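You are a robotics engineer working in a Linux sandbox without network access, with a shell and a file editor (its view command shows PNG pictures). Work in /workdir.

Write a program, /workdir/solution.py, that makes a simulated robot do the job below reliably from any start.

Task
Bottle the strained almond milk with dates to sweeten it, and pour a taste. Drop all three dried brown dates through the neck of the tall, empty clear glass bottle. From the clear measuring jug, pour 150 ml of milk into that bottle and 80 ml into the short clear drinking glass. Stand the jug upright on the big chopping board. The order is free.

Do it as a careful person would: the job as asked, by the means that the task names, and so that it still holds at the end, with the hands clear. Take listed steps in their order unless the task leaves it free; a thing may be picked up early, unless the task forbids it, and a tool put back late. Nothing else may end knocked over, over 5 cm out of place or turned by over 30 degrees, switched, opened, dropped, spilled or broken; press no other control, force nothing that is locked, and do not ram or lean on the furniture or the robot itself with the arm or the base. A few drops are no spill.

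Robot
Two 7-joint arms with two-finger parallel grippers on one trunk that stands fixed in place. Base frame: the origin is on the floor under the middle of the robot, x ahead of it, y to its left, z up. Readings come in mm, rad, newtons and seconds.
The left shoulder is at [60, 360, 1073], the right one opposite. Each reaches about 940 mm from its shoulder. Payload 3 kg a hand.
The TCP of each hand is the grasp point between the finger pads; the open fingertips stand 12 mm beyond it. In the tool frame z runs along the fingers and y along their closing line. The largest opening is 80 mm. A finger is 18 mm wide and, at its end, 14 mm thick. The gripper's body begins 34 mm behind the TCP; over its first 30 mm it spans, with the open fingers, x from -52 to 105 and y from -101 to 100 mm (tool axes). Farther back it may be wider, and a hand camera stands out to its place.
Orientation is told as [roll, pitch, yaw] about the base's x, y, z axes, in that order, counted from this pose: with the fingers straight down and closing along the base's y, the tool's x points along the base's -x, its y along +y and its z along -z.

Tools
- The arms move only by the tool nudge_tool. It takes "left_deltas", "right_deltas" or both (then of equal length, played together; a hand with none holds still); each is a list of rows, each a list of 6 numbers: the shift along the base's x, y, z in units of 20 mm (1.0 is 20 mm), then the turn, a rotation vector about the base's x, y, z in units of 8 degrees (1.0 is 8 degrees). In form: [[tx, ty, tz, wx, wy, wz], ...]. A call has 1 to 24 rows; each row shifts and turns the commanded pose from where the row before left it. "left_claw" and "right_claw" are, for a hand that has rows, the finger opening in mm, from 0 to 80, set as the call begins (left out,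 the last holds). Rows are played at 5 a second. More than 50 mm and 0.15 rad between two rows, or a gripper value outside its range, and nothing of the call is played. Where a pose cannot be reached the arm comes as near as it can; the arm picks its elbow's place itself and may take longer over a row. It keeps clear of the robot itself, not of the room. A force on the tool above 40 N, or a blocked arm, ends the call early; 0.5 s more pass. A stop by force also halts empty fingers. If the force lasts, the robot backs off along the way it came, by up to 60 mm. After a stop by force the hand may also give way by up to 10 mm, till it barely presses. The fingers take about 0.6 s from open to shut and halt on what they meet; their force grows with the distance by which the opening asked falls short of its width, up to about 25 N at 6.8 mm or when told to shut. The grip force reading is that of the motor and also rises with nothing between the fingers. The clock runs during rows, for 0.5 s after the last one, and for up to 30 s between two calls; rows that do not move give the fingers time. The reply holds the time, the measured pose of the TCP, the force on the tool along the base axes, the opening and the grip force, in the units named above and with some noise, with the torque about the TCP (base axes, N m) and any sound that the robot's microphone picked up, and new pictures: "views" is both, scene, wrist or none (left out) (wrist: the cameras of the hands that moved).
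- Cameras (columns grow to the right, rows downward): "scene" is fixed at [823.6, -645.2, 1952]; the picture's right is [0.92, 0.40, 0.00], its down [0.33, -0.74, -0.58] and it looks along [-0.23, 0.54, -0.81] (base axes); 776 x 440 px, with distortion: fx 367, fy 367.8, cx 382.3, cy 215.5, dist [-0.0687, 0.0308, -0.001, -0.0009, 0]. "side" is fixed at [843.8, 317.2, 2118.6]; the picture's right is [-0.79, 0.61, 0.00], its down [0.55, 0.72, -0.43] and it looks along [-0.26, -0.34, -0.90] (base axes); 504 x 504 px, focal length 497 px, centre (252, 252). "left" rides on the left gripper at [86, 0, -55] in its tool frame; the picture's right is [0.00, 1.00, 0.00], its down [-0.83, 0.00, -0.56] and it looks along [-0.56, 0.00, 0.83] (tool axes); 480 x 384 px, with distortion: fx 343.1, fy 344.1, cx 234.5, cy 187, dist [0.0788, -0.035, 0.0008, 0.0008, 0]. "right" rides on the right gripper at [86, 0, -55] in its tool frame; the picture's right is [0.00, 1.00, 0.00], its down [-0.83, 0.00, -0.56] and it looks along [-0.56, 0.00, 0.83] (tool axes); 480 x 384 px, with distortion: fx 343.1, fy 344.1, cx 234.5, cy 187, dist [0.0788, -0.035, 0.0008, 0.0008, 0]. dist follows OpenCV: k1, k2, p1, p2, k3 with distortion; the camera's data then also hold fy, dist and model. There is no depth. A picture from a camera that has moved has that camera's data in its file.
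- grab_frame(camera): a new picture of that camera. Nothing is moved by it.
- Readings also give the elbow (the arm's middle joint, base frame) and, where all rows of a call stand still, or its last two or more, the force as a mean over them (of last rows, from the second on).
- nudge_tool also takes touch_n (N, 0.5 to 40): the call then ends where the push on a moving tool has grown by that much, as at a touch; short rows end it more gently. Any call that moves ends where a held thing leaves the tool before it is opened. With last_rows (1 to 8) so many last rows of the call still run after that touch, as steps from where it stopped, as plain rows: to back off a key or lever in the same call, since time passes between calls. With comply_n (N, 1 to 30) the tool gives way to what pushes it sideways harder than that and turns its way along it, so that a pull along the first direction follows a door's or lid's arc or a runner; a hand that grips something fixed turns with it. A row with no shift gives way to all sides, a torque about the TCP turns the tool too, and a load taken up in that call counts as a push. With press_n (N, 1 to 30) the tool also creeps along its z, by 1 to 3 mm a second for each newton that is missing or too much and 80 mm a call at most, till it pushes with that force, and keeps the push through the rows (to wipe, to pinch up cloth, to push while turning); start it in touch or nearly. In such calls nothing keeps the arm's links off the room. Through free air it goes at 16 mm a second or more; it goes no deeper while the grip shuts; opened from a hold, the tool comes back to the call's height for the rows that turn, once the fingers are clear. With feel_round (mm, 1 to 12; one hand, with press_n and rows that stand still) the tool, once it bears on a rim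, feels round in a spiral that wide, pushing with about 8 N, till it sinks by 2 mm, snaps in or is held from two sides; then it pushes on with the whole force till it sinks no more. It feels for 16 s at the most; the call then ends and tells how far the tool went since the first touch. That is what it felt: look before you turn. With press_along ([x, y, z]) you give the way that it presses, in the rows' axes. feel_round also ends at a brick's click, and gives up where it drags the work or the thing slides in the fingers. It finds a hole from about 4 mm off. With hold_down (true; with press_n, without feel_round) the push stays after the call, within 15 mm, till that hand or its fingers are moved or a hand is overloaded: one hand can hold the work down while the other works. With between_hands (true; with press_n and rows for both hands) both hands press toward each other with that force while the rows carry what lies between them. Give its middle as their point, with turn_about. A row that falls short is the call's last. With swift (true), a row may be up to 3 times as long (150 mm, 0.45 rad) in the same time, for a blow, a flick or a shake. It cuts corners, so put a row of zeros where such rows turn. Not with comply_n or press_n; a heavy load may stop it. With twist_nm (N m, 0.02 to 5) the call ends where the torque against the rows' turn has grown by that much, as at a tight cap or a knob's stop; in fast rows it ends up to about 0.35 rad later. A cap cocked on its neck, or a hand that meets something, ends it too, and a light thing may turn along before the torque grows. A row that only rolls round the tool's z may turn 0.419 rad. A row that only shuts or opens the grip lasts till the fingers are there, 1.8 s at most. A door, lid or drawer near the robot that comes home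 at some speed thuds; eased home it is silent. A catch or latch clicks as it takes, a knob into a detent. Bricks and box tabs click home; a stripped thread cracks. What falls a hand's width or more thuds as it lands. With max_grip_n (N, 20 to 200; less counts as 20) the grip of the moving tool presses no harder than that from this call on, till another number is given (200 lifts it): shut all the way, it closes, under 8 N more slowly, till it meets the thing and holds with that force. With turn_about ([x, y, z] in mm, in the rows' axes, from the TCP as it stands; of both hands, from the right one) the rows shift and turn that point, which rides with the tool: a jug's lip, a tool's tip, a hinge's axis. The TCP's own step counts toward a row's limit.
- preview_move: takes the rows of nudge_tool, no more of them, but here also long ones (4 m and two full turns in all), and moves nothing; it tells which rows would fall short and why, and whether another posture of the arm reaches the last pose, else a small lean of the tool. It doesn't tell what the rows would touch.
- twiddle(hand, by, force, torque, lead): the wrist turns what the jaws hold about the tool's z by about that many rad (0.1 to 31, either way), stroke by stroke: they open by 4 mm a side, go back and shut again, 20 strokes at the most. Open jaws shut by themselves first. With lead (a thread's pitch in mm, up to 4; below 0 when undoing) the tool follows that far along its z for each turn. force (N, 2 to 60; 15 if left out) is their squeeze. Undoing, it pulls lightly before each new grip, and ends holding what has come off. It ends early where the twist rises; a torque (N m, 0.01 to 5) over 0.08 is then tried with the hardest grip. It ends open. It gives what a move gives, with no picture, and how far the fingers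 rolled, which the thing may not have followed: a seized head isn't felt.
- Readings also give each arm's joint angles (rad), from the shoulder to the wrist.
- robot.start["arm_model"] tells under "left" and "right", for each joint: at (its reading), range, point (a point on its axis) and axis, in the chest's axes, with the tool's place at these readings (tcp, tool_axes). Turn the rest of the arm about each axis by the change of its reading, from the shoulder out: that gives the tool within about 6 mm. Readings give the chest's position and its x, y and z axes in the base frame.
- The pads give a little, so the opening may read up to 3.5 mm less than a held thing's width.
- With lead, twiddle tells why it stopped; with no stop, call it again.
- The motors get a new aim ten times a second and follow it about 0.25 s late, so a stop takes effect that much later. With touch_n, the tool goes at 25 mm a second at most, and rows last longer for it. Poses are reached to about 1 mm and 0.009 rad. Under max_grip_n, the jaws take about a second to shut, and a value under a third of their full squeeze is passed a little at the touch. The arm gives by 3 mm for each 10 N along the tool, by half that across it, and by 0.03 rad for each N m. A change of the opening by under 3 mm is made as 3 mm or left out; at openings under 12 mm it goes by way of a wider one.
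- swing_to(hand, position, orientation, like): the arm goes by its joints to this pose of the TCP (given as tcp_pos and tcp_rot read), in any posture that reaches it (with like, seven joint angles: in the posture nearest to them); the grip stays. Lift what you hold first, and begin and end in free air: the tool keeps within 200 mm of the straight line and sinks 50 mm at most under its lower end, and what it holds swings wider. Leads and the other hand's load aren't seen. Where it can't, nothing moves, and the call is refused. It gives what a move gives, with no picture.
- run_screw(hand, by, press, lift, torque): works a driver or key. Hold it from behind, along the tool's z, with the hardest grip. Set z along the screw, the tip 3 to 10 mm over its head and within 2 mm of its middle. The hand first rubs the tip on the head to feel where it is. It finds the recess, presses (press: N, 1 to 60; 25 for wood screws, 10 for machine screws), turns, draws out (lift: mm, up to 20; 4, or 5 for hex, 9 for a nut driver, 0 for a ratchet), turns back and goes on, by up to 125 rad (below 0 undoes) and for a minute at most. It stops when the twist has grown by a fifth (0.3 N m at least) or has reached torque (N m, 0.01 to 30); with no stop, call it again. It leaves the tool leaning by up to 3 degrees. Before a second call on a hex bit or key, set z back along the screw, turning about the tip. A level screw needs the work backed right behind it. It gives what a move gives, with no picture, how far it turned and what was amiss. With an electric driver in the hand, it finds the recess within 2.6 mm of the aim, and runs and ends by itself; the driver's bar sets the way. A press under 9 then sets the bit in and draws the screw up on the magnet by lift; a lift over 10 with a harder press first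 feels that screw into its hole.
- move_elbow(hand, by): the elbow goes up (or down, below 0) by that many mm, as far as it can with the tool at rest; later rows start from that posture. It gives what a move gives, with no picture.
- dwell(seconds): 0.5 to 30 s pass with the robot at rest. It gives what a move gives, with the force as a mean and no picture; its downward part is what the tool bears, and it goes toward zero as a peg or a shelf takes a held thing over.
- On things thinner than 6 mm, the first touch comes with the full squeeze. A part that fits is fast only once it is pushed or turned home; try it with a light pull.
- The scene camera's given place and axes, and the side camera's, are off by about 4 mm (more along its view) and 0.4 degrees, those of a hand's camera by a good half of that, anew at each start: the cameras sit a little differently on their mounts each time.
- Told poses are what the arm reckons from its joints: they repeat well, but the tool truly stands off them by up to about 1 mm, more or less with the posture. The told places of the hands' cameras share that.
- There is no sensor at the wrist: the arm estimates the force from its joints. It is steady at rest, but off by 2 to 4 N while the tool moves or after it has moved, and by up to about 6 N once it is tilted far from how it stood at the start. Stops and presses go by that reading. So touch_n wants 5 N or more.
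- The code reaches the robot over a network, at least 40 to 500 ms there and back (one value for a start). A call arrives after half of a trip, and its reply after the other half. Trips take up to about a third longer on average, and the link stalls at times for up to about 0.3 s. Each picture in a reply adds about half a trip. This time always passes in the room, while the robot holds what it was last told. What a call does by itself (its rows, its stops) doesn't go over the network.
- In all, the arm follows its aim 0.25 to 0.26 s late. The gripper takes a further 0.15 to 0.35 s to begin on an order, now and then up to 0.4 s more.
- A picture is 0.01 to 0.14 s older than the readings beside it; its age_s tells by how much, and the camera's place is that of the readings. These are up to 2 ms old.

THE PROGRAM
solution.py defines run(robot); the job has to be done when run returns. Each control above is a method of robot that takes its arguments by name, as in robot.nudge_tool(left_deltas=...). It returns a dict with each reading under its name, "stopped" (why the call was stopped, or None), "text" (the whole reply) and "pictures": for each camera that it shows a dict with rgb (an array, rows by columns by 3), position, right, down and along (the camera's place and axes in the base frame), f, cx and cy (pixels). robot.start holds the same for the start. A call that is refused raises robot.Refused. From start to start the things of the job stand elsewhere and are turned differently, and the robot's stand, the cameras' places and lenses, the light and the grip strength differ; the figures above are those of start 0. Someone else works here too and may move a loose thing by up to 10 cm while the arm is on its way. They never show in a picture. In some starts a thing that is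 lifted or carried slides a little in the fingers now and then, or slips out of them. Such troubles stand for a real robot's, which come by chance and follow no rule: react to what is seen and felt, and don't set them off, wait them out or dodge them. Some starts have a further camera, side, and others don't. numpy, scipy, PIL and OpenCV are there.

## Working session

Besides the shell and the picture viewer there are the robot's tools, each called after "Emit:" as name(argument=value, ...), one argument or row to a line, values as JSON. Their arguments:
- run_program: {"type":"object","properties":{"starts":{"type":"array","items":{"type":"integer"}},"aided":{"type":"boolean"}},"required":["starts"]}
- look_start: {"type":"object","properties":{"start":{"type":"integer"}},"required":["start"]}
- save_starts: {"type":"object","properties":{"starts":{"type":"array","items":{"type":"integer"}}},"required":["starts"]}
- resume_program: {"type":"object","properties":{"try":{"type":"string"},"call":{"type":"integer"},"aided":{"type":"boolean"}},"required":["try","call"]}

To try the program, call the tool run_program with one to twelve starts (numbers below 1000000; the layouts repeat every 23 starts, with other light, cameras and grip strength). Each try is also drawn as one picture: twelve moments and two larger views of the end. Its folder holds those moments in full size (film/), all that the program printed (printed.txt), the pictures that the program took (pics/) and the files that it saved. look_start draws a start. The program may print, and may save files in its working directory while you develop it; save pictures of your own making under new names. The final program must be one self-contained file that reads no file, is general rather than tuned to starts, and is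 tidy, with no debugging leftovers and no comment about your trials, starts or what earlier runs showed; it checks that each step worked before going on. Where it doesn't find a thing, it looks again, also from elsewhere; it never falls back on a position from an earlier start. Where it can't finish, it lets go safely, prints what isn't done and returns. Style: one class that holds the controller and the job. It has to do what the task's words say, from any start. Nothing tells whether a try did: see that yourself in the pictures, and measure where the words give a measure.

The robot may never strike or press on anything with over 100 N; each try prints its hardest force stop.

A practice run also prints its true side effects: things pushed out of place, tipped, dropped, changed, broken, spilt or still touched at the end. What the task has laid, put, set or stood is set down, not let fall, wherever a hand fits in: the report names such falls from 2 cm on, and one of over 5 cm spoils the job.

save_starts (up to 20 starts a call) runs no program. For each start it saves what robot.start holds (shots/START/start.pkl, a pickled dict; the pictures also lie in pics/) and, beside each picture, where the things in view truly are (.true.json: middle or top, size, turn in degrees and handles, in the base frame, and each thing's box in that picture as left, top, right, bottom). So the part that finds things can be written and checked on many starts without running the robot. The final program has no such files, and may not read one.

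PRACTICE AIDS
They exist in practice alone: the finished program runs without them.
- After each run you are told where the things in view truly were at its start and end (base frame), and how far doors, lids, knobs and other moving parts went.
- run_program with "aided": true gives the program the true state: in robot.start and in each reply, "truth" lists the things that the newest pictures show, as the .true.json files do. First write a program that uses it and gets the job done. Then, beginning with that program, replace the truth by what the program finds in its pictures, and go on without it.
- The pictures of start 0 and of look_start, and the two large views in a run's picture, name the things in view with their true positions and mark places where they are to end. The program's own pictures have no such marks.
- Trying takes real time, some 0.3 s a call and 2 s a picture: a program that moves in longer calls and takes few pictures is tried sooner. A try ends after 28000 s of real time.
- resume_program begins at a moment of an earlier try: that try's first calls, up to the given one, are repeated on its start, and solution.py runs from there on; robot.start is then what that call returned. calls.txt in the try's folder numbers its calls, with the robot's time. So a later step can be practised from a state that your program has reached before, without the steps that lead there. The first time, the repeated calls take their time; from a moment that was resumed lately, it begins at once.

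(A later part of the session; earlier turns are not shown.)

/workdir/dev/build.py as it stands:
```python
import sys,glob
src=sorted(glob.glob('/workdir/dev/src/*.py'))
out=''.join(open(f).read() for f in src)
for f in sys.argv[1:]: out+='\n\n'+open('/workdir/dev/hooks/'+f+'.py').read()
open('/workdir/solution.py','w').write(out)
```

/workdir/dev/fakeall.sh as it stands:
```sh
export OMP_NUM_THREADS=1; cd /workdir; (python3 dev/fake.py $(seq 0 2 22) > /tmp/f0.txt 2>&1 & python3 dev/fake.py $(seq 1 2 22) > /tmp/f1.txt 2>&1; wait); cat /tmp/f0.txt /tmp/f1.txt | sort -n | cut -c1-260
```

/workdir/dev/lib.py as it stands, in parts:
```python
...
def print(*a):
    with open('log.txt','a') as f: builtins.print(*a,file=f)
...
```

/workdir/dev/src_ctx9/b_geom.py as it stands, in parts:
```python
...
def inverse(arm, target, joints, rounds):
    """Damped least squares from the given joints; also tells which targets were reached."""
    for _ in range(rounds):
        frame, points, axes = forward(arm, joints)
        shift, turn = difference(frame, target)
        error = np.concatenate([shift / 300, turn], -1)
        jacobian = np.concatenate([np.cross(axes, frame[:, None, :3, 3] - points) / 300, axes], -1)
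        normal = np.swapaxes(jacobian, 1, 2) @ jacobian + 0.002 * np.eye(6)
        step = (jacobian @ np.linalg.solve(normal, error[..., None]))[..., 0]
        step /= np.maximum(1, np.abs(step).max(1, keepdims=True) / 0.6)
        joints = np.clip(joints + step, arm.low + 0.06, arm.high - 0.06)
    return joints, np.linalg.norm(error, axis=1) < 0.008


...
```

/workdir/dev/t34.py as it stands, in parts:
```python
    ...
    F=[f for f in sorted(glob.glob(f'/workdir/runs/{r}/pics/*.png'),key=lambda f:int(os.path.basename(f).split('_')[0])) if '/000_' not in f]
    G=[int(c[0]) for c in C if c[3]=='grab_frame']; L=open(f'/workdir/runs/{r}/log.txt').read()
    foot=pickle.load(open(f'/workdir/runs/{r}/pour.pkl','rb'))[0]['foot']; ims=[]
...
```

```bash
cd /workdir; grep -H "confirm [a-z]* False" runs/*/log.txt | sed 's/runs\///; s/\/log.txt//' | awk '{print}' | grep -E "shift \[ *-?[0-9]{2,3}\.|shift \[.* -?[0-9]{2,3}\." | cut -c1-150 | head -40; for n in 6 15 20 21 22; do grep survey /tmp/fake/2_$n/log.txt | cut -c1-250; done; grep survey /tmp/fake/1_6/log.txt | cut -c1-250; for n in $(seq 0 22); do grep -o "'bottle': array([^)]*)" /tmp/fake/0_$n/log.txt | head -1 | cut -c17-; done | tr '\n' ' '
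```

```text
022_start83:   [25] confirm jug False [805.81 215.88 900.  ] shift [2.56 0.12] 21.5 
022_start83:   [27] confirm jug False [808.38 217.31 900.  ] shift [2.56 1.44] 36.0 
022_start91:   [22] confirm jug False [872.2 228.5 900. ] shift [ 5.5  -0.62] -57.0 
023_start59:   [19] confirm jug False [729. 173. 900.] shift [-25.88  -0.5 ] 2.2 
024_start95:   [19] confirm jug False [715.56 201.94 900.  ] shift [-64.62 -12.44] 25.8 
024_start97:   [87] confirm jug False [721.12 370.25 900.  ] shift [-0.44  1.25] -69.2 
024_start97:   [89] confirm jug False [720.75 368.81 900.  ] shift [-0.38 -1.44] -81.5 
024_start97:   [100] confirm jug False [719.81 368.06 900.  ] shift [-1.44 -0.19] -72.0 
024_start97:   [102] confirm jug False [719.38 364.94 900.  ] shift [-0.44 -3.12] -90.0 
025_start104:   [20] confirm jug False [826.34 214.39 900.  ] shift [-2.06 -0.5 ] -60.0 
025_start112:   [299] confirm jug False [603.16 -44.43 920.  ] shift [ 7.31 -1.75] -14.0 
026_start104:   [11] confirm jug False [885.19 150.23 900.  ] shift [0. 0.] -70.7 LOST
026_start104:   [43] confirm bottle False [593.06  22.81 920.  ] shift [-36.95  43.86]  
026_start105:   [136] confirm bottle False [538.31 -21.5  920.  ] shift [ 20.   -56.57]  
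026_start110:   [10] confirm jug False [792.31 242.56 900.  ] shift [-74.03 -38.39] -4.0 
026_start110:   [19] confirm bottle False [582.5  -17.31 920.  ] shift [-48.38  61.3 ]  
026_start92:   [10] confirm jug False [808.88 227.69 900.  ] shift [ 15.27 -53.65] 22.5 
026_start92:   [19] confirm bottle False [587.62  27.5  920.  ] shift [-47.85 -30.39]  
026_start92:   [65] confirm glass False [543.44 204.19 900.  ] shift [-90.2   -5.39]  
026_start93:   [10] confirm jug False [762.38 198.88 900.  ] shift [35.2  45.43] -17.0 
026_start93:   [26] confirm bottle False [587.62  27.38 920.  ] shift [69.35 11.11]  
026_start93:   [131] confirm bottle False [586.06  28.56 920.  ] shift [ 88.02 -22.83]  
026_start94:   [10] confirm jug False [720.94 171.81 900.  ] shift [-75.32 -60.32] -90.0 
026_start94:   [19] confirm bottle False [589.06 -55.44 920.  ] shift [ 24.45 -58.29]  
026_start96:   [11] confirm jug False [775.   148.75 900.  ] shift [48.35 41.11] 4.0 
026_start96:   [20] confirm bottle False [589.19 -22.75 920.  ] shift [82.81  7.62]  
026_start96:   [71] confirm glass False [619.06 144.94 900.  ] shift [49.25 78.04]  
026_start98:   [12] confirm jug False [949.49 237.55 900.  ] shift [0. 0.] 27.1 LOST
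026_start98:   [25] confirm bottle False [639.25  25.62 920.  ] shift [77.75 53.39]  
026_start98:   [145] confirm bottle False [637.56  28.88 920.  ] shift [ 39.59 -65.35]  
026_start99:   [10] confirm jug False [770.19 224.94 900.  ] shift [-59.19 -19.85] -89.8 
026_start99:   [25] confirm bottle False [568.94 -26.94 920.  ] shift [59.66 50.9 ]  
026_start99:   [32] confirm glass False [545.31 230.19 900.  ] shift [-43.55  40.91]  
026_start99:   [34] confirm bottle False [576.88 -45.   920.  ] shift [  7.94 -18.06]  
026_start99:   [131] confirm bottle False [574.56 -38.94 920.  ] shift [74.59 -4.74]  
[8] survey [ 758. -117.] 90 {'bottle': array([698.3 ,  26.91, 920.  ]), 'jug': array([890. , 207.7, 900. ]), 'glass': array([644., 222., 900.]), 'funnel': array([605., 368., 900.])} -1.0 [[750.0, -199.0, 928.0, 90.0], [894.9, -272.8, 928.0, 98.6], [8
[10] survey [758. -67.] 90 {'bottle': array([730.09,  74.82, 920.  ]), 'jug': array([856.35, 270.64, 900.  ]), 'glass': array([670., 233., 900.]), 'funnel': array([605., 418., 900.])} 157.0 [[750.0, -149.0, 928.0, 90.0], [884.7, -190.2, 928.0, 80.3],
[8] survey [758. -67.] 90 {'bottle': array([714.55,  20.35, 920.  ]), 'jug': array([771., 273., 900.]), 'glass': array([626., 260., 900.]), 'funnel': array([605., 418., 900.])} -90.0 [[750.0, -149.0, 928.0, 90.0], [842.0, -148.0, 928.0, 91.0], [809.0
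[8] survey [ 708. -117.] 90 {'bottle': array([654.67, -18.11, 920.  ]), 'jug': array([813.55, 186.42, 900.  ]), 'glass': array([509., 162., 900.]), 'funnel': array([555., 368., 900.])} -11.774570853837787 [[700.0, -199.0, 928.0, 90.0], [792.0, -198.0
[9] survey [ 708. -117.] 90 {'bottle': array([589.,  28., 920.]), 'jug': array([1000.7 ,  281.81,  900.  ]), 'glass': array([610., 230., 900.]), 'funnel': array([555., 368., 900.])} 59.6383275234123 [[677.1, -277.8, 928.0, 112.0], [724.4, -222.5, 928
[8] survey [ 758. -117.] 90 {'bottle': array([686.13,  17.29, 920.  ]), 'jug': array([807.06, 190.41, 900.  ]), 'glass': array([604.21, 244.22, 900.  ]), 'funnel': array([605., 368., 900.])} -28.375348396382492 [[750.0, -199.0, 928.0, 90.0], [823.2, 
[589.,  28., 920.]) [589.,  28., 920.]) [592., -55., 920.]) [589.,  28., 920.]) [589., -22., 920.]) [ 679., -239.,  920.]) [639.,  28., 920.]) [578., -42., 920.]) [525., -43., 920.]) [589.,  78., 920.]) [526., -28., 920.]) [589.,  28., 920.]) [589.,  28., 920.]) [539., -22., 920.]) [606.,  24., 920.]) [639.,  78., 920.]) [589.,  28., 920.]) [589., -22., 920.]) [583., -18., 920.]) [510., -32., 920.]) [639.,  78., 920.]) [589.,  28., 920.]) [589.,  28., 920.]) 
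```

```bash
cd /workdir/dev; python3 - <<'E'
p='src/b_geom.py'; s=open(p).read()
s=s.replace('''    """Damped least squares from the given joints; also tells which targets were reached."""
''','''    """Damped least squares from the given joints, with the elbow bent; also tells which targets were reached."""
    joints = np.where(np.arange(7) == 3, np.maximum(joints, 0.6), joints)
''')
open(p,'w').write(s)
E
python3 build.py log stub2 trace slide2; for j in 2 3; do JIT=0 SEED=$j bash fakeall.sh | grep -v "^Done" | sed 's/ | slid False [0-9]*//g; s/pour \(bottle\|glass\):None/p/g; s/cpu.*drops/drops/' | grep -v "noroute 0 notarr 0 \(turn left:None | \)\?take:True | bring bottle:-\?[0-9]* | p | bring glass:-\?[0-9]* | p | stand:True$"; echo; done
```

```text
0 142 78 drops 3 noroute 0 notarr 0 take:True | bring bottle:-150 | drawn False 0.56>1.40 | p | bring glass:-60 | p | stand:True
2 148 79 drops 3 noroute 0 notarr 0 take:True | bring bottle:-135 | drawn False 0.46>1.43 | p | bring glass:-30 | p | stand:True
3 150 79 drops 3 noroute 0 notarr 0 take:True | bring bottle:-150 | drawn False 0.65>1.41 | p | bring glass:-45 | p | stand:True
4 147 79 drops 3 noroute 0 notarr 0 take:True | bring bottle:-135 | drawn False 0.74>1.43 | p | bring glass:-105 | p | stand:True
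5 149 79 drops 3 noroute 0 notarr 0 take:True | bring bottle:None | p | bring glass:-30 | p | bring bottle:None | p | stand right:True | take:True | bring bottle:-75 | po
6 150 78 drops 3 noroute 0 notarr 0 take:True | bring bottle:-120 | drawn False 0.79>1.48 | p | bring glass:-120 | p | stand:True
14 148 78 drops 3 noroute 0 notarr 1 turn left:None | take:True | bring bottle:-150 | drawn False 0.28>1.30 | p | bring glass:-90 | p | stand:True
15 149 79 drops 3 noroute 0 notarr 1 turn left:None | take:True | bring bottle:-105 | p | bring glass:-75 | p | stand:True | pick_date:None | pick_date:None
21 144 78 drops 3 noroute 0 notarr 0 take:True | bring bottle:-150 | drawn False 0.47>1.38 | p | bring glass:-60 | p | stand:True
22 148 76 drops 3 noroute 0 notarr 0 turn left:None | take:True | bring bottle:-150 | drawn False 0.46>1.37 | p | bring glass:-105 | p | stand:True

0 148 79 drops 3 noroute 0 notarr 0 take:True | bring bottle:-150 | drawn False 0.54>1.39 | p | bring glass:-60 | p | stand:True
2 147 79 drops 3 noroute 0 notarr 1 take:True | bring bottle:-135 | drawn False 0.39>1.40 | p | bring glass:-30 | p | stand:True
3 142 78 drops 3 noroute 0 notarr 0 take:True | bring bottle:-150 | drawn False 0.71>1.42 | p | bring glass:-45 | p | stand:True
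4 148 78 drops 3 noroute 0 notarr 0 take:True | bring bottle:-135 | drawn False 0.70>1.42 | p | bring glass:-105 | p | stand:True
5 149 78 drops 3 noroute 0 notarr 0 take:True | bring bottle:None | p | bring glass:-30 | p | bring bottle:None | p | stand right:True | take:True | bring bottle:-75 | po
6 143 77 drops 3 noroute 0 notarr 0 take:True | bring bottle:-120 | drawn False 0.80>1.48 | p | bring glass:-120 | p | stand:True
14 148 79 drops 3 noroute 0 notarr 1 turn left:None | take:True | bring bottle:-150 | drawn False 0.34>1.41 | p | bring glass:-90 | p | stand:True
15 148 80 drops 3 noroute 0 notarr 1 turn left:None | take:True | bring bottle:-105 | p | bring glass:-75 | p | stand:True | pick_date:None | pick_date:None
17 148 79 drops 3 noroute 0 notarr 0 turn left:None | take:True | bring bottle:-135 | drawn False 0.65>1.41 | p | bring glass:-60 | p | stand:True
21 148 78 drops 3 noroute 0 notarr 0 take:True | bring bottle:-150 | drawn False 0.67>1.42 | p | bring glass:-60 | p | stand:True
22 152 78 drops 3 noroute 0 notarr 0 turn left:None | take:True | bring bottle:-150 | drawn False 0.46>1.37 | p | bring glass:-105 | p | stand:True
```

```bash
cd /workdir/dev; grep -n "not arr\|pick_date" /tmp/fake/0_15/log.txt | cut -c1-200; python3 build.py log stub2 trace; bash fakeall.sh | grep -v "^Done" | sed 's/pour \(bottle\|glass\):None/p/g; s/cpu.*drops/drops/' | cut -c1-190; python3 build.py; awk 'length>120' ../solution.py | wc -l; python3 -c "import ast;ast.parse(open('/workdir/solution.py').read())"; diff final_039.py ../solution.py; cp ../solution.py final_042.py
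```

```text
5:   not arrived left [-0.17  0.23 10.87] [ 0.    0.01 -0.  ] [-0.15  0.98  0.42  0.47 -0.04  1.81 -2.09]
65:[141 t=160.0] pick_date [] -> right 0.4s
73:[156 t=184.1] pick_date [] -> right 0.3s
79:[165 t=195.4] pick_date [] -> None 0.4s
80:[173 t=207.2] pick_date [] -> None 0.4s
83:[184 t=225.0] pick_date [] -> right 0.5s
0 147 78 drops 3 noroute 0 notarr 0 take:True | bring bottle:-150 | p | bring glass:-45 | p | stand:True
1 147 79 drops 3 noroute 0 notarr 0 take:True | bring bottle:-135 | p | bring glass:-45 | p | stand:True
2 148 79 drops 3 noroute 0 notarr 0 take:True | bring bottle:-135 | p | bring glass:-150 | p | stand:True
3 148 78 drops 3 noroute 0 notarr 0 take:True | bring bottle:-150 | p | bring glass:-45 | p | stand:True
4 149 79 drops 3 noroute 0 notarr 0 take:True | bring bottle:-135 | p | bring glass:-150 | p | stand:True
5 148 78 drops 3 noroute 0 notarr 0 take:True | bring bottle:None | p | bring glass:-30 | p | bring bottle:None | p | stand right:True | take:True | bring bottle:-75 | p | stand:True
6 143 78 drops 3 noroute 0 notarr 0 take:True | bring bottle:-120 | p | bring glass:-165 | p | stand:True
7 147 79 drops 3 noroute 0 notarr 0 take:True | bring bottle:-135 | p | bring glass:-45 | p | stand:True
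8 148 78 drops 3 noroute 0 notarr 0 take:True | bring bottle:-150 | p | bring glass:-45 | p | stand:True
9 147 78 drops 3 noroute 0 notarr 0 take:True | bring bottle:-135 | p | bring glass:-45 | p | stand:True
10 150 78 drops 3 noroute 0 notarr 0 take:True | bring bottle:-150 | p | bring glass:-60 | p | stand:True
11 143 78 drops 3 noroute 0 notarr 0 take:True | bring bottle:-135 | p | bring glass:-45 | p | stand:True
12 149 78 drops 3 noroute 0 notarr 0 turn left:None | take:True | bring bottle:-135 | p | bring glass:-75 | p | stand:True
13 148 77 drops 3 noroute 0 notarr 0 take:True | bring bottle:-150 | p | bring glass:-60 | p | stand:True
14 149 76 drops 3 noroute 0 notarr 0 turn left:None | take:True | bring bottle:-150 | p | bring glass:-90 | p | stand:True
15 149 78 drops 3 noroute 0 notarr 1 turn left:None | take:True | bring bottle:-105 | p | bring glass:-75 | p | stand:True
16 148 79 drops 3 noroute 0 notarr 0 take:True | bring bottle:-135 | p | bring glass:-60 | p | stand:True
17 147 79 drops 3 noroute 0 notarr 0 turn left:None | take:True | bring bottle:-135 | p | bring glass:-45 | p | stand:True
18 149 78 drops 3 noroute 0 notarr 0 take:True | bring bottle:-135 | p | bring glass:15 | p | stand:True
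19 149 79 drops 3 noroute 0 notarr 0 take:True | bring bottle:-150 | p | bring glass:-45 | p | stand:True
20 149 79 drops 3 noroute 0 notarr 0 take:True | bring bottle:-105 | p | bring glass:-45 | p | stand:True
21 148 78 drops 3 noroute 0 notarr 0 take:True | bring bottle:-150 | p | bring glass:-60 | p | stand:True
22 146 79 drops 3 noroute 0 notarr 0 turn left:None | take:True | bring bottle:-150 | p | bring glass:-150 | p | stand:True
0
195c195,196
<     """Damped least squares from the given joints; also tells which targets were reached."""
---
>     """Damped least squares from the given joints, with the elbow bent; also tells which targets were reached."""
>     joints = np.where(np.arange(7) == 3, np.maximum(joints, 0.6), joints)
670c671,672
<         With tries, the arm may begin in any posture; without, it begins as it stands.
---
>         With tries, the arm may begin in any posture. Without, it begins as it stands, and may stay
>         as near to things and as stretched as it is there.
672c674
<         arm = self.arms[hand]
---
>         arm, bend = self.arms[hand], 0.62
676,677c678,680
<             index, joints = np.arange(len(paths)), np.tile(self.joints(hand), (len(paths), 1))
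<             least = min(least, self.room(hand, self.joints(hand), **scene) - 1)
---
>             now, _ = inverse(arm, self.aim[hand][None], self.joints(hand)[None], 6)
>             index, joints = np.arange(len(paths)), np.repeat(now, len(paths), 0)
>             least, bend = min(least, self.room(hand, now[0], **scene) - 2), min(bend, now[0, 3] - 0.05)
682c685
<                 good &= joints[:, 3] > 0.62
---
>                 good &= joints[:, 3] > bend
1267a1271,1280
>     def draw_jug_in(self):
>         """Brings the held jug nearer where the arm is almost stretched, so that it has room to turn it."""
>         hand = self.holder
>         if self.holds_jug() and self.joints(hand)[3] < 0.8:
>             turn, length, lift = grid(np.arange(-75, 76, 25), [30, 60, 100], [0, 30])
>             toward = bearing(self.arms[hand].shoulder - self.aim[hand][:3, 3])
>             paths = shifted(self.aim[hand], along(toward + turn, length, lift)[:, None] * [[0.33], [0.67], [1]])
>             for _, index, _ in self.plan(hand, paths, (100 - length) / 50, floor=LOW)[:1]:
>                 self.follow(hand, paths[index, -1], speed=60)
> 
1397a1411
>             self.draw_jug_in()
```

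```bash
cd /workdir/dev; cat levels.py | head -50; timeout 100 python3 levels.py /tmp/lv ../runs/039_start*
```

```text
import sys, json, glob, numpy as np, cv2
from PIL import Image, ImageDraw
# true places by layout (start % 23): bottle xy, glass xy
import pickle
def truth(start):
    for f in sorted(glob.glob(f'/workdir/shots/{start%23}/pics/*scene.true.json')+glob.glob(f'/workdir/shots/{start%23}/**/*.true.json',recursive=True)):
        d=json.load(open(f)); d=d if isinstance(d,list) else d.get('things',d)
        b=[t for t in d if t['name']=='glass bottle']; g=[t for t in d if t['name']=='drinking glass']
        if b and g: return np.array(b[0]['centre'],float),np.array(g[0]['centre'],float)
def proj(c,P):
    R=np.array([c['right'],c['down'],c['along']]); K=np.array([[c['f'],0,c['cx']],[0,c['fy'],c['cy']],[0,0,1]])
    Q=(np.atleast_2d(P)-c['position'])@R.T
    return cv2.projectPoints(Q.reshape(-1,1,3),np.zeros(3),np.zeros(3),K,np.array(c['dist'],float))[0].reshape(-1,2)
def series(run):
    out=[]
    for f in sorted(glob.glob(run+'/pics/*.json')):
        if 'left' in f or 'right' in f: out.append((f[:-5],json.load(open(f))))
    groups={}
    for f,c in out: groups.setdefault((f.split('_')[-1],)+tuple(np.round(np.array(c['position'])/6)),[]).append((f,c))
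    gs=[]
    for k,v in groups.items():
        for g in gs:
            if g[0][0].split('_')[-1]==k[0] and np.linalg.norm(np.array(g[0][1]['position'])-v[0][1]['position'])<3: g+=v; break
        else: gs.append(v)
    return [sorted(g,key=lambda e:e[0]) for g in gs if len(g)>=7]
tiles=[]
for run in sys.argv[2:]:
    start=int(run.split('start')[-1]); b,g=truth(start)
    for s in series(run):
        f,c=s[-1]
        name=min((('bottle',b),('glass',g)),key=lambda e:np.linalg.norm(proj(c,e[1])[0]-(234,187)) if (e[1]-c['position'])@c['along']>0 else 1e9)
        foot=np.r_[name[1][:2],920 if name[0]=='bottle' else 900]
        r,floor,per,goal={'bottle':(40,7.5,5.13,150),'glass':(28.5,10.5,2.53,80)}[name[0]]
        to=np.array(c['position'])-foot; to[2]=0; to/=np.linalg.norm(to)
        im=Image.open(f+'.png').convert('RGB'); m=proj(c,foot+(0,0,30))[0]; W=58
        x0,y0=int(m[0]-W),int(m[1]-W*.8); S=2.75
        t=im.crop((x0,y0,x0+2*W,y0+int(1.6*W))).resize((int(2*W*S),int(int(1.6*W)*S)),Image.BICUBIC); d=ImageDraw.Draw(t)
        for ml,col in ((0,'cyan'),(goal,'lime')):
            for a0 in (-60,-12,45):
                a=np.radians(np.arange(a0,a0+16,5)+np.degrees(np.arctan2(to[1],to[0])))
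                p=(proj(c,foot+np.c_[r*np.cos(a),r*np.sin(a),np.full(len(a),floor+ml/per)])-(x0,y0)+.5)*S
                d.line([tuple(q) for q in p],fill=col)
        if c['down'][2]>0: t=t.rotate(180)
        ImageDraw.Draw(t).text((3,3),f'{start} {name[0]}',fill='yellow'); tiles.append((name[0],t))
for nm in ('bottle','glass'):
    ts=[t for n,t in tiles if n==nm]; w,h=ts[0].size; M=Image.new('RGB',(w*4,h*((len(ts)+3)//4)))
    for i,t in enumerate(ts): M.paste(t,(i%4*w,i//4*h))
    M.save(f'{sys.argv[1]}_{nm}.png')
```

```bash
cd /workdir; python3 -c "
import random; random.seed(4242)
print([random.randrange(2000,43000)*23+l for l in (1,3,6,8,10,11,13,16,18,19,22)])"; ls runs | sed 's/.*start//' | sort -nu | tr '\n' ' '; cmp solution.py dev/final_042.py && echo clean
```

```text
[672567, 244585, 88878, 975392, 634258, 617193, 529841, 460683, 324732, 823097, 790095]
0 1 2 13 15 18 21 22 23 25 26 27 28 29 30 31 32 33 34 35 36 37 38 39 40 41 42 43 44 47 51 53 54 55 56 57 59 62 64 65 67 69 70 72 74 81 83 84 86 91 92 93 94 95 96 97 98 99 100 101 102 103 104 105 106 107 108 109 110 111 112 113 114 115 116 117 118 119 120 121 122 127 129 130 132 143 17876 23008 48562 57103 122393 207034 224518 283588 283948 298491 391016 483179 572891 598318 619070 677377 715573 767660 824863 839521 887575 934628 948404 clean
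```

View /tmp/lv_bottle.png

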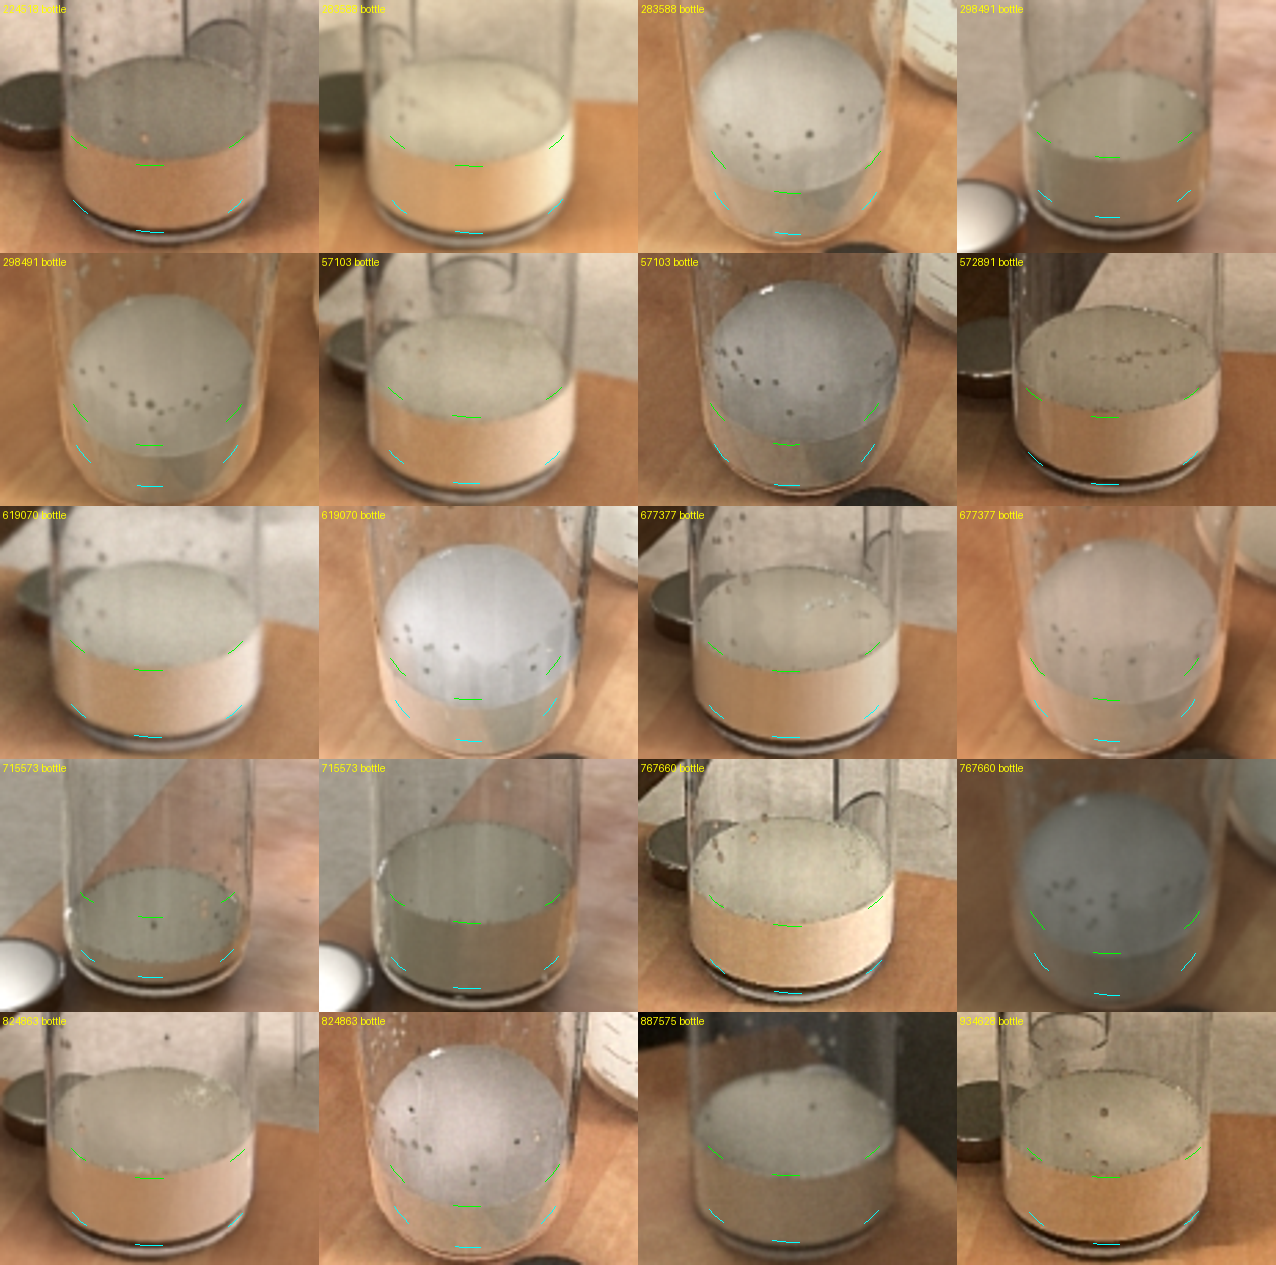

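View /tmp/lv_glass.png

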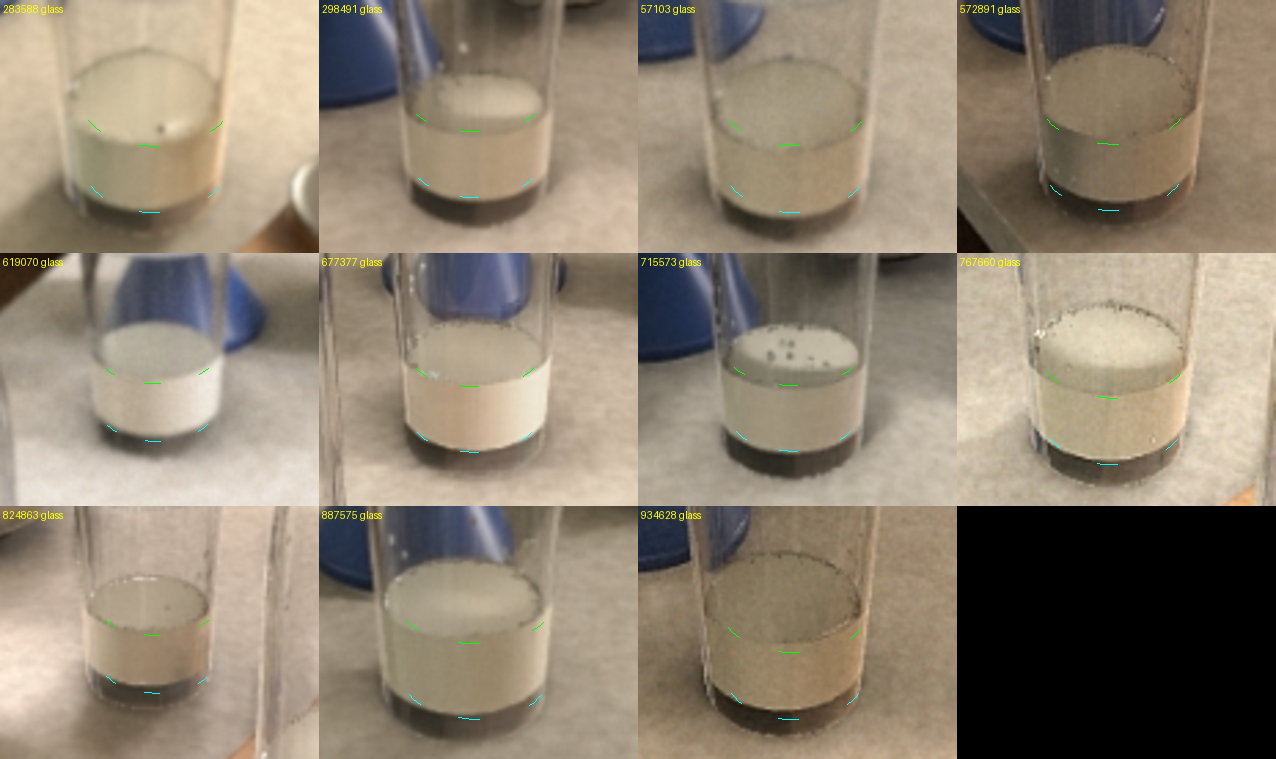

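Emit:
run_program(
  starts=[224518,672567,244585,88878,975392,634258,617193,529841,460683,324732,823097,790095],
)

```text
start 224518: the program ran to its end; ended at 279 s after 177 calls; force stops 0; side effects: none; picture: runs/042_start224518/film.png
truly, at the start (base frame, mm): dried date middle [751.0, -148.0, 928.0], turned 90.0 degrees; glass bottle middle [639.0, 78.0, 1038.0], turned 90.0 degrees; dried date middle [842.0, -148.0, 927.0], turned 91.0 degrees; dried date middle [809.0, -21.0, 928.0], turned 90.0 degrees; measuring jug middle [872.0, 265.0, 972.0], turned -23.0 degrees; drinking glass middle [670.0, 233.0, 955.0], turned 77.0 degrees; big chopping board middle [758.0, -67.0, 910.0], turned 90.0 degrees
truly, at the end (base frame, mm): dried date middle [631.0, 55.0, 940.0], turned -159.0 degrees; glass bottle middle [639.0, 78.0, 1038.0], turned 90.0 degrees; dried date middle [658.0, 77.0, 941.0], turned 20.0 degrees; dried date middle [663.0, 98.0, 938.0], turned -50.0 degrees; measuring jug middle [574.0, -58.0, 992.0], turned -178.0 degrees; drinking glass middle [670.0, 233.0, 955.0], turned 77.0 degrees; big chopping board middle [758.0, -67.0, 910.0], turned 90.0 degrees; funnel middle [605.0, 418.0, 962.0], turned 90.0 degrees
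truly, parts that move: hanging ring turns from -80 (shut) to 80 (open) degrees: -0 at the start, -0 to -0 on the way, -0 at the end
Done: the dates and about 154 ml are in the bottle, about 80 ml in the glass, and the jug stands on the board.

start 672567: the program ran to its end; ended at 228 s after 163 calls; force stops 0; side effects: none; picture: runs/042_start672567/film.png
truly, at the start (base frame, mm): dried date middle [700.0, -199.0, 928.0], turned 90.0 degrees; glass bottle middle [589.0, 28.0, 1038.0], turned 90.0 degrees; dried date middle [792.0, -198.0, 927.0], turned 91.0 degrees; dried date middle [759.0, -71.0, 928.0], turned 90.0 degrees; measuring jug middle [746.0, 205.0, 972.0], turned 163.0 degrees; drinking glass middle [514.0, 200.0, 955.0], turned -32.0 degrees; big chopping board middle [708.0, -117.0, 910.0], turned 90.0 degrees
truly, at the end (base frame, mm): dried date middle [594.0, 53.0, 938.0], turned 174.0 degrees; glass bottle middle [589.0, 28.0, 1038.0], turned 90.0 degrees; dried date middle [608.0, 32.0, 938.0], turned 166.0 degrees; dried date middle [610.0, 11.0, 938.0], turned -144.0 degrees; measuring jug middle [534.0, -90.0, 992.0], turned 166.0 degrees; drinking glass middle [514.0, 200.0, 955.0], turned -32.0 degrees; big chopping board middle [708.0, -117.0, 910.0], turned 90.0 degrees; almond jar lid middle [530.0, 640.0, 1034.0], turned 90.0 degrees; funnel middle [555.0, 368.0, 962.0], turned 90.0 degrees
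truly, parts that move: hanging ring turns from -80 (shut) to 80 (open) degrees: -0 at the start, -7.6 to 3.6 on the way, 3.6 at the end; third peninsula chest drawer slides from 0 (shut) to 475 (open) mm: 0 at the start, 0 to 0 on the way, 0 at the end
Done: the dates and about 147 ml are in the bottle, about 80 ml in the glass, and the jug stands on the board.

start 244585: the program ran to its end; ended at 243 s after 166 calls; force stops 0; side effects: none; picture: runs/042_start244585/film.png
truly, at the start (base frame, mm): dried date middle [701.0, -198.0, 928.0], turned 90.0 degrees; glass bottle middle [589.0, 28.0, 1038.0], turned 90.0 degrees; dried date middle [792.0, -198.0, 927.0], turned 91.0 degrees; dried date middle [759.0, -71.0, 928.0], turned 90.0 degrees; measuring jug middle [763.0, 212.0, 972.0], turned -172.0 degrees; drinking glass middle [585.0, 216.0, 955.0], turned 23.0 degrees; big chopping board middle [708.0, -117.0, 910.0], turned 90.0 degrees
truly, at the end (base frame, mm): dried date middle [592.0, 58.0, 938.0], turned 173.0 degrees; glass bottle middle [589.0, 28.0, 1038.0], turned 90.0 degrees; dried date middle [595.0, 9.0, 938.0], turned -155.0 degrees; dried date middle [586.0, 39.0, 938.0], turned -76.0 degrees; measuring jug middle [530.0, -90.0, 992.0], turned -179.0 degrees; drinking glass middle [585.0, 216.0, 955.0], turned 23.0 degrees; big chopping board middle [708.0, -117.0, 910.0], turned 90.0 degrees; almond jar lid middle [530.0, 640.0, 1034.0], turned 90.0 degrees; funnel middle [555.0, 368.0, 962.0], turned 90.0 degrees
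truly, parts that move: hanging ring turns from -80 (shut) to 80 (open) degrees: -0 at the start, -0 to 1.2 on the way, 1.2 at the end
Done: the dates and about 149 ml are in the bottle, about 79 ml in the glass, and the jug stands on the board.

start 88878: the program ran to its end; ended at 305 s after 160 calls; force stops 0; side effects: none; picture: runs/042_start88878/film.png
truly, at the start (base frame, mm): dried date middle [750.0, -199.0, 928.0], turned 90.0 degrees; glass bottle middle [639.0, 28.0, 1038.0], turned 90.0 degrees; dried date middle [842.0, -198.0, 927.0], turned 91.0 degrees; dried date middle [809.0, -71.0, 928.0], turned 90.0 degrees; measuring jug middle [873.0, 208.0, 972.0], turned 179.0 degrees; drinking glass middle [644.0, 222.0, 955.0], turned 123.0 degrees; big chopping board middle [758.0, -117.0, 910.0], turned 90.0 degrees
truly, at the end (base frame, mm): dried date middle [651.0, 10.0, 935.0], turned 177.0 degrees; glass bottle middle [639.0, 28.0, 1038.0], turned 90.0 degrees; dried date middle [653.0, 30.0, 939.0], turned 146.0 degrees; dried date middle [655.0, 52.0, 938.0], turned -38.0 degrees; measuring jug middle [580.0, -112.0, 992.0], turned -164.0 degrees; drinking glass middle [644.0, 222.0, 955.0], turned 123.0 degrees; big chopping board middle [758.0, -117.0, 910.0], turned 90.0 degrees; almond jar lid middle [580.0, 640.0, 1034.0], turned 90.0 degrees; funnel middle [605.0, 368.0, 962.0], turned 90.0 degrees
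truly, parts that move: hanging ring turns from -80 (shut) to 80 (open) degrees: -0 at the start, -0 to -0 on the way, -0 at the end
Done: the dates and about 149 ml are in the bottle, about 77 ml in the glass, and the jug stands on the board.

start 975392: the program ran to its end; ended at 253 s after 157 calls; force stops 0; side effects: none; picture: runs/042_start975392/film.png
truly, at the start (base frame, mm): dried date middle [647.0, -264.0, 928.0], turned 93.0 degrees; glass bottle middle [525.0, -43.0, 1038.0], turned 93.0 degrees; dried date middle [738.0, -259.0, 927.0], turned 94.0 degrees; dried date middle [700.0, -134.0, 928.0], turned 93.0 degrees; measuring jug middle [840.0, 189.0, 972.0], turned -158.0 degrees; drinking glass middle [510.0, 159.0, 955.0], turned 176.0 degrees; big chopping board middle [651.0, -182.0, 910.0], turned 93.0 degrees
truly, at the end (base frame, mm): dried date middle [531.0, -12.0, 938.0], turned 161.0 degrees; glass bottle middle [525.0, -43.0, 1038.0], turned 93.0 degrees; dried date middle [537.0, -61.0, 937.0], turned -137.0 degrees; dried date middle [512.0, -26.0, 938.0], turned -79.0 degrees; measuring jug middle [483.0, -166.0, 992.0], turned 158.0 degrees; drinking glass middle [510.0, 159.0, 955.0], turned 176.0 degrees; big chopping board middle [651.0, -182.0, 910.0], turned 93.0 degrees; almond jar lid middle [480.0, 640.0, 1034.0], turned 90.0 degrees; funnel middle [505.0, 368.0, 962.0], turned 90.0 degrees
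truly, parts that move: hanging ring turns from -80 (shut) to 80 (open) degrees: -0 at the start, -0 to -0 on the way, -0 at the end
Done: the dates and about 147 ml are in the bottle, about 78 ml in the glass, and the jug stands on the board.

start 634258: the program ran to its end; ended at 228 s after 156 calls; force stops 0; side effects: none; picture: runs/042_start634258/film.png
truly, at the start (base frame, mm): dried date middle [663.0, -240.0, 928.0], turned 97.0 degrees; glass bottle middle [526.0, -28.0, 1038.0], turned 97.0 degrees; dried date middle [754.0, -229.0, 927.0], turned 98.0 degrees; dried date middle [706.0, -107.0, 928.0], turned 97.0 degrees; measuring jug middle [744.0, 213.0, 972.0], turned 154.0 degrees; drinking glass middle [473.0, 155.0, 955.0], turned -179.0 degrees; big chopping board middle [661.0, -158.0, 910.0], turned 97.0 degrees
truly, at the end (base frame, mm): dried date middle [531.0, -47.0, 935.0], turned -141.0 degrees; glass bottle middle [526.0, -28.0, 1038.0], turned 97.0 degrees; dried date middle [542.0, -15.0, 938.0], turned -151.0 degrees; dried date middle [511.0, -28.0, 938.0], turned -64.0 degrees; measuring jug middle [489.0, -152.0, 992.0], turned -179.0 degrees; drinking glass middle [473.0, 155.0, 955.0], turned -179.0 degrees; big chopping board middle [661.0, -158.0, 910.0], turned 97.0 degrees; almond jar lid middle [480.0, 640.0, 1034.0], turned 90.0 degrees; funnel middle [505.0, 368.0, 962.0], turned 90.0 degrees
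truly, parts that move: hanging ring turns from -80 (shut) to 80 (open) degrees: -0 at the start, -0 to -0 on the way, -0 at the end
Done: the dates and about 149 ml are in the bottle, about 83 ml in the glass, and the jug stands on the board.

start 617193: the program ran to its end; ended at 226 s after 156 calls; force stops 0; side effects: none; picture: runs/042_start617193/film.png
truly, at the start (base frame, mm): dried date middle [700.0, -199.0, 928.0], turned 90.0 degrees; glass bottle middle [589.0, 28.0, 1038.0], turned 90.0 degrees; dried date middle [792.0, -198.0, 927.0], turned 91.0 degrees; dried date middle [759.0, -71.0, 928.0], turned 90.0 degrees; measuring jug middle [770.0, 216.0, 972.0], turned 149.0 degrees; drinking glass middle [525.0, 223.0, 955.0], turned 100.0 degrees; big chopping board middle [708.0, -117.0, 910.0], turned 90.0 degrees
truly, at the end (base frame, mm): dried date middle [569.0, 35.0, 938.0], turned -152.0 degrees; glass bottle middle [589.0, 28.0, 1038.0], turned 90.0 degrees; dried date middle [585.0, 22.0, 940.0], turned 85.0 degrees; dried date middle [614.0, 13.0, 939.0], turned -126.0 degrees; measuring jug middle [531.0, -99.0, 992.0], turned -165.0 degrees; drinking glass middle [525.0, 223.0, 955.0], turned 100.0 degrees; big chopping board middle [708.0, -117.0, 910.0], turned 90.0 degrees; almond jar lid middle [530.0, 640.0, 1034.0], turned 90.0 degrees; funnel middle [555.0, 368.0, 962.0], turned 90.0 degrees
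truly, parts that move: hanging ring turns from -80 (shut) to 80 (open) degrees: -0 at the start, -0 to 12.5 on the way, 3.4 at the end
Done: the dates and about 150 ml are in the bottle, about 79 ml in the glass, and the jug stands on the board.

start 529841: the program ran to its end; ended at 258 s after 160 calls; force stops 0; side effects: none; picture: runs/042_start529841/film.png
truly, at the start (base frame, mm): dried date middle [650.0, -249.0, 928.0], turned 90.0 degrees; glass bottle middle [539.0, -22.0, 1038.0], turned 90.0 degrees; dried date middle [742.0, -248.0, 927.0], turned 91.0 degrees; dried date middle [709.0, -121.0, 928.0], turned 90.0 degrees; measuring jug middle [739.0, 173.0, 972.0], turned -177.0 degrees; drinking glass middle [464.0, 139.0, 955.0], turned 32.0 degrees; big chopping board middle [658.0, -167.0, 910.0], turned 90.0 degrees
truly, at the end (base frame, mm): dried date middle [556.0, 3.0, 938.0], turned 148.0 degrees; glass bottle middle [539.0, -22.0, 1038.0], turned 90.0 degrees; dried date middle [536.0, -29.0, 938.0], turned -95.0 degrees; dried date middle [519.0, -10.0, 938.0], turned -101.0 degrees; measuring jug middle [479.0, -149.0, 992.0], turned 170.0 degrees; drinking glass middle [464.0, 139.0, 955.0], turned 32.0 degrees; big chopping board middle [658.0, -167.0, 910.0], turned 90.0 degrees; almond jar lid middle [480.0, 590.0, 1034.0], turned 90.0 degrees; funnel middle [505.0, 318.0, 962.0], turned 90.0 degrees; almond jar middle [480.0, 590.0, 969.0], turned 90.0 degrees
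truly, parts that move: hanging ring turns from -80 (shut) to 80 (open) degrees: -0 at the start, -0 to -0 on the way, -0 at the end
Done: the dates and about 148 ml are in the bottle, about 81 ml in the glass, and the jug stands on the board.

start 460683: the program ran to its end; ended at 267 s after 158 calls; force stops 0; side effects: none; picture: runs/042_start460683/film.png
truly, at the start (base frame, mm): dried date middle [700.0, -199.0, 928.0], turned 90.0 degrees; glass bottle middle [589.0, 28.0, 1038.0], turned 90.0 degrees; dried date middle [792.0, -198.0, 927.0], turned 91.0 degrees; dried date middle [759.0, -71.0, 928.0], turned 90.0 degrees; measuring jug middle [877.0, 224.0, 972.0], turned -158.0 degrees; drinking glass middle [483.0, 182.0, 955.0], turned 135.0 degrees; big chopping board middle [708.0, -117.0, 910.0], turned 90.0 degrees
truly, at the end (base frame, mm): dried date middle [578.0, 8.0, 938.0], turned 137.0 degrees; glass bottle middle [589.0, 28.0, 1038.0], turned 90.0 degrees; dried date middle [589.0, 46.0, 939.0], turned -124.0 degrees; dried date middle [615.0, 47.0, 939.0], turned -51.0 degrees; measuring jug middle [523.0, -94.0, 992.0], turned -179.0 degrees; drinking glass middle [483.0, 182.0, 955.0], turned 135.0 degrees; big chopping board middle [708.0, -117.0, 910.0], turned 90.0 degrees; almond jar lid middle [530.0, 640.0, 1034.0], turned 90.0 degrees; funnel middle [555.0, 368.0, 962.0], turned 90.0 degrees
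truly, parts that move: hanging ring turns from -80 (shut) to 80 (open) degrees: -0 at the start, -0 to 5 on the way, 3.6 at the end
Done: the dates and about 152 ml are in the bottle, about 81 ml in the glass, and the jug stands on the board.

start 324732: the program ran to its end; ended at 265 s after 157 calls; force stops 0; side effects: none; picture: runs/042_start324732/film.png
truly, at the start (base frame, mm): dried date middle [673.0, -253.0, 928.0], turned 85.0 degrees; glass bottle middle [583.0, -17.0, 1038.0], turned 85.0 degrees; dried date middle [764.0, -262.0, 927.0], turned 85.0 degrees; dried date middle [743.0, -132.0, 928.0], turned 85.0 degrees; measuring jug middle [778.0, 243.0, 972.0], turned 178.0 degrees; drinking glass middle [590.0, 174.0, 955.0], turned 49.0 degrees; big chopping board middle [688.0, -173.0, 910.0], turned 85.0 degrees; bottle lid middle [524.0, 34.0, 926.0], turned 85.0 degrees
truly, at the end (base frame, mm): dried date middle [590.0, -15.0, 938.0], turned -171.0 degrees; glass bottle middle [583.0, -17.0, 1038.0], turned 85.0 degrees; dried date middle [603.0, 7.0, 938.0], turned 142.0 degrees; dried date middle [568.0, -27.0, 938.0], turned -51.0 degrees; measuring jug middle [502.0, -117.0, 992.0], turned 146.0 degrees; drinking glass middle [590.0, 174.0, 955.0], turned 49.0 degrees; big chopping board middle [688.0, -173.0, 910.0], turned 85.0 degrees; funnel middle [555.0, 368.0, 962.0], turned 90.0 degrees
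truly, parts that move: hanging ring turns from -80 (shut) to 80 (open) degrees: -0 at the start, -0 to 4 on the way, 3.4 at the end
Done: the dates and about 150 ml are in the bottle, about 80 ml in the glass, and the jug stands on the board.

start 823097: the program ran to its end; ended at 220 s after 158 calls; force stops 0; side effects: none; picture: runs/042_start823097/film.png
truly, at the start (base frame, mm): dried date middle [639.0, -250.0, 928.0], turned 94.0 degrees; glass bottle middle [510.0, -32.0, 1038.0], turned 94.0 degrees; dried date middle [729.0, -243.0, 927.0], turned 95.0 degrees; dried date middle [687.0, -119.0, 928.0], turned 95.0 degrees; measuring jug middle [671.0, 190.0, 972.0], turned 90.0 degrees; drinking glass middle [525.0, 153.0, 955.0], turned -47.0 degrees; big chopping board middle [640.0, -168.0, 910.0], turned 95.0 degrees
truly, at the end (base frame, mm): dried date middle [529.0, -18.0, 938.0], turned 164.0 degrees; glass bottle middle [510.0, -32.0, 1038.0], turned 94.0 degrees; dried date middle [519.0, -41.0, 938.0], turned -176.0 degrees; dried date middle [491.0, -32.0, 939.0], turned -109.0 degrees; measuring jug middle [466.0, -153.0, 992.0], turned -174.0 degrees; drinking glass middle [525.0, 153.0, 955.0], turned -47.0 degrees; big chopping board middle [640.0, -168.0, 910.0], turned 95.0 degrees; almond jar lid middle [480.0, 590.0, 1034.0], turned 90.0 degrees; funnel middle [505.0, 318.0, 962.0], turned 90.0 degrees; almond jar middle [480.0, 590.0, 969.0], turned 90.0 degrees
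truly, parts that move: hanging ring turns from -80 (shut) to 80 (open) degrees: -0 at the start, -0 to -0 on the way, -0 at the end
Done: the dates and about 151 ml are in the bottle, about 77 ml in the glass, and the jug stands on the board.

start 790095: the program ran to its end; ended at 299 s after 180 calls; force stops 0; side effects: none; picture: runs/042_start790095/film.png
truly, at the start (base frame, mm): dried date middle [700.0, -199.0, 928.0], turned 90.0 degrees; glass bottle middle [589.0, 28.0, 1038.0], turned 90.0 degrees; dried date middle [792.0, -198.0, 927.0], turned 91.0 degrees; dried date middle [759.0, -71.0, 928.0], turned 90.0 degrees; measuring jug middle [939.0, 234.0, 972.0], turned -96.0 degrees; drinking glass middle [610.0, 230.0, 955.0], turned -38.0 degrees; big chopping board middle [708.0, -117.0, 910.0], turned 90.0 degrees
truly, at the end (base frame, mm): dried date middle [602.0, 52.0, 936.0], turned 159.0 degrees; glass bottle middle [589.0, 28.0, 1038.0], turned 90.0 degrees; dried date middle [609.0, 19.0, 938.0], turned 135.0 degrees; dried date middle [590.0, 40.0, 939.0], turned -174.0 degrees; measuring jug middle [529.0, -100.0, 992.0], turned -177.0 degrees; drinking glass middle [610.0, 230.0, 955.0], turned -38.0 degrees; big chopping board middle [708.0, -117.0, 910.0], turned 90.0 degrees; almond jar lid middle [530.0, 640.0, 1034.0], turned 90.0 degrees; funnel middle [555.0, 368.0, 962.0], turned 90.0 degrees
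truly, parts that move: hanging ring turns from -80 (shut) to 80 (open) degrees: -0 at the start, -0 to 0.1 on the way, 0.1 at the end; kitchen scale tare button slides from 0 (shut) to 2 (open) mm: -0 at the start, -0 to -0 on the way, -0 at the end
Done: the dates and about 150 ml are in the bottle, about 80 ml in the glass, and the jug stands on the board.
```

```bash
cd /workdir/dev; sed -i 's/len(g)>=7\]/len(g)>=9]/' levels.py; timeout 100 python3 levels.py /tmp/lv ../runs/042_start*; cmp ../solution.py final_042.py && cmp ../solution.py ../runs/042_start790095/solution.py && echo same; grep -nE "open\(|pickle|truth|import |TODO|debug|trial|earlier|start [0-9]" ../solution.py; wc -l ../solution.py; for r in ../runs/042_*; do echo $(basename $r) $(grep -c swing_to $r/calls.txt) $(grep -c preview $r/calls.txt) $(cat $r/printed.txt | cut -c1-60); done
```

```text
same
6:from types import SimpleNamespace
8:import cv2
9:import numpy as np
10:from scipy import ndimage
11:from scipy.spatial.transform import Rotation
269:        trials = best + offsets * steps
270:        scores = score(trials)
271:        best, steps = trials[scores.argmax()], steps / 2
289:    trials = np.transpose(grid(*[np.arange(-7, 7.1, 1.0)] * 2, np.arange(-10, 10.1, 2.0)))
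290:    return climb(lambda mounts: contrast(mounts, 0.35), trials[contrast(trials, 0.9).argmax()], (0.5, 0.5, 1))
394:    trials = np.transpose(grid(np.arange(450, 950, 25), np.arange(-400, 400, 25), np.arange(0, 180, 6)))
395:    rough, _ = climb(lambda rows: score(rows, 20), trials[score(trials, 25).argmax()], (12, 12, 3), 2)
475:    trials = np.transpose(grid([0, -3, 3], [0, -3, 3], np.arange(-22, 22.1, 1.0)))
476:    return climb(score, trials[score(trials, 1).argmax()], (1, 1, 0.5), 3)
1541 ../solution.py
042_start224518 39 3 Done: the dates and about 154 ml are in the bottle, about 80
042_start244585 32 3 Done: the dates and about 149 ml are in the bottle, about 79
042_start324732 31 3 Done: the dates and about 150 ml are in the bottle, about 80
042_start460683 33 3 Done: the dates and about 152 ml are in the bottle, about 81
042_start529841 34 3 Done: the dates and about 148 ml are in the bottle, about 81
042_start617193 32 3 Done: the dates and about 150 ml are in the bottle, about 79
042_start634258 32 3 Done: the dates and about 149 ml are in the bottle, about 83
042_start672567 31 3 Done: the dates and about 147 ml are in the bottle, about 80
042_start790095 38 3 Done: the dates and about 150 ml are in the bottle, about 80
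042_start823097 33 3 Done: the dates and about 151 ml are in the bottle, about 77
042_start88878 33 3 Done: the dates and about 149 ml are in the bottle, about 77
042_start975392 31 3 Done: the dates and about 147 ml are in the bottle, about 78
```

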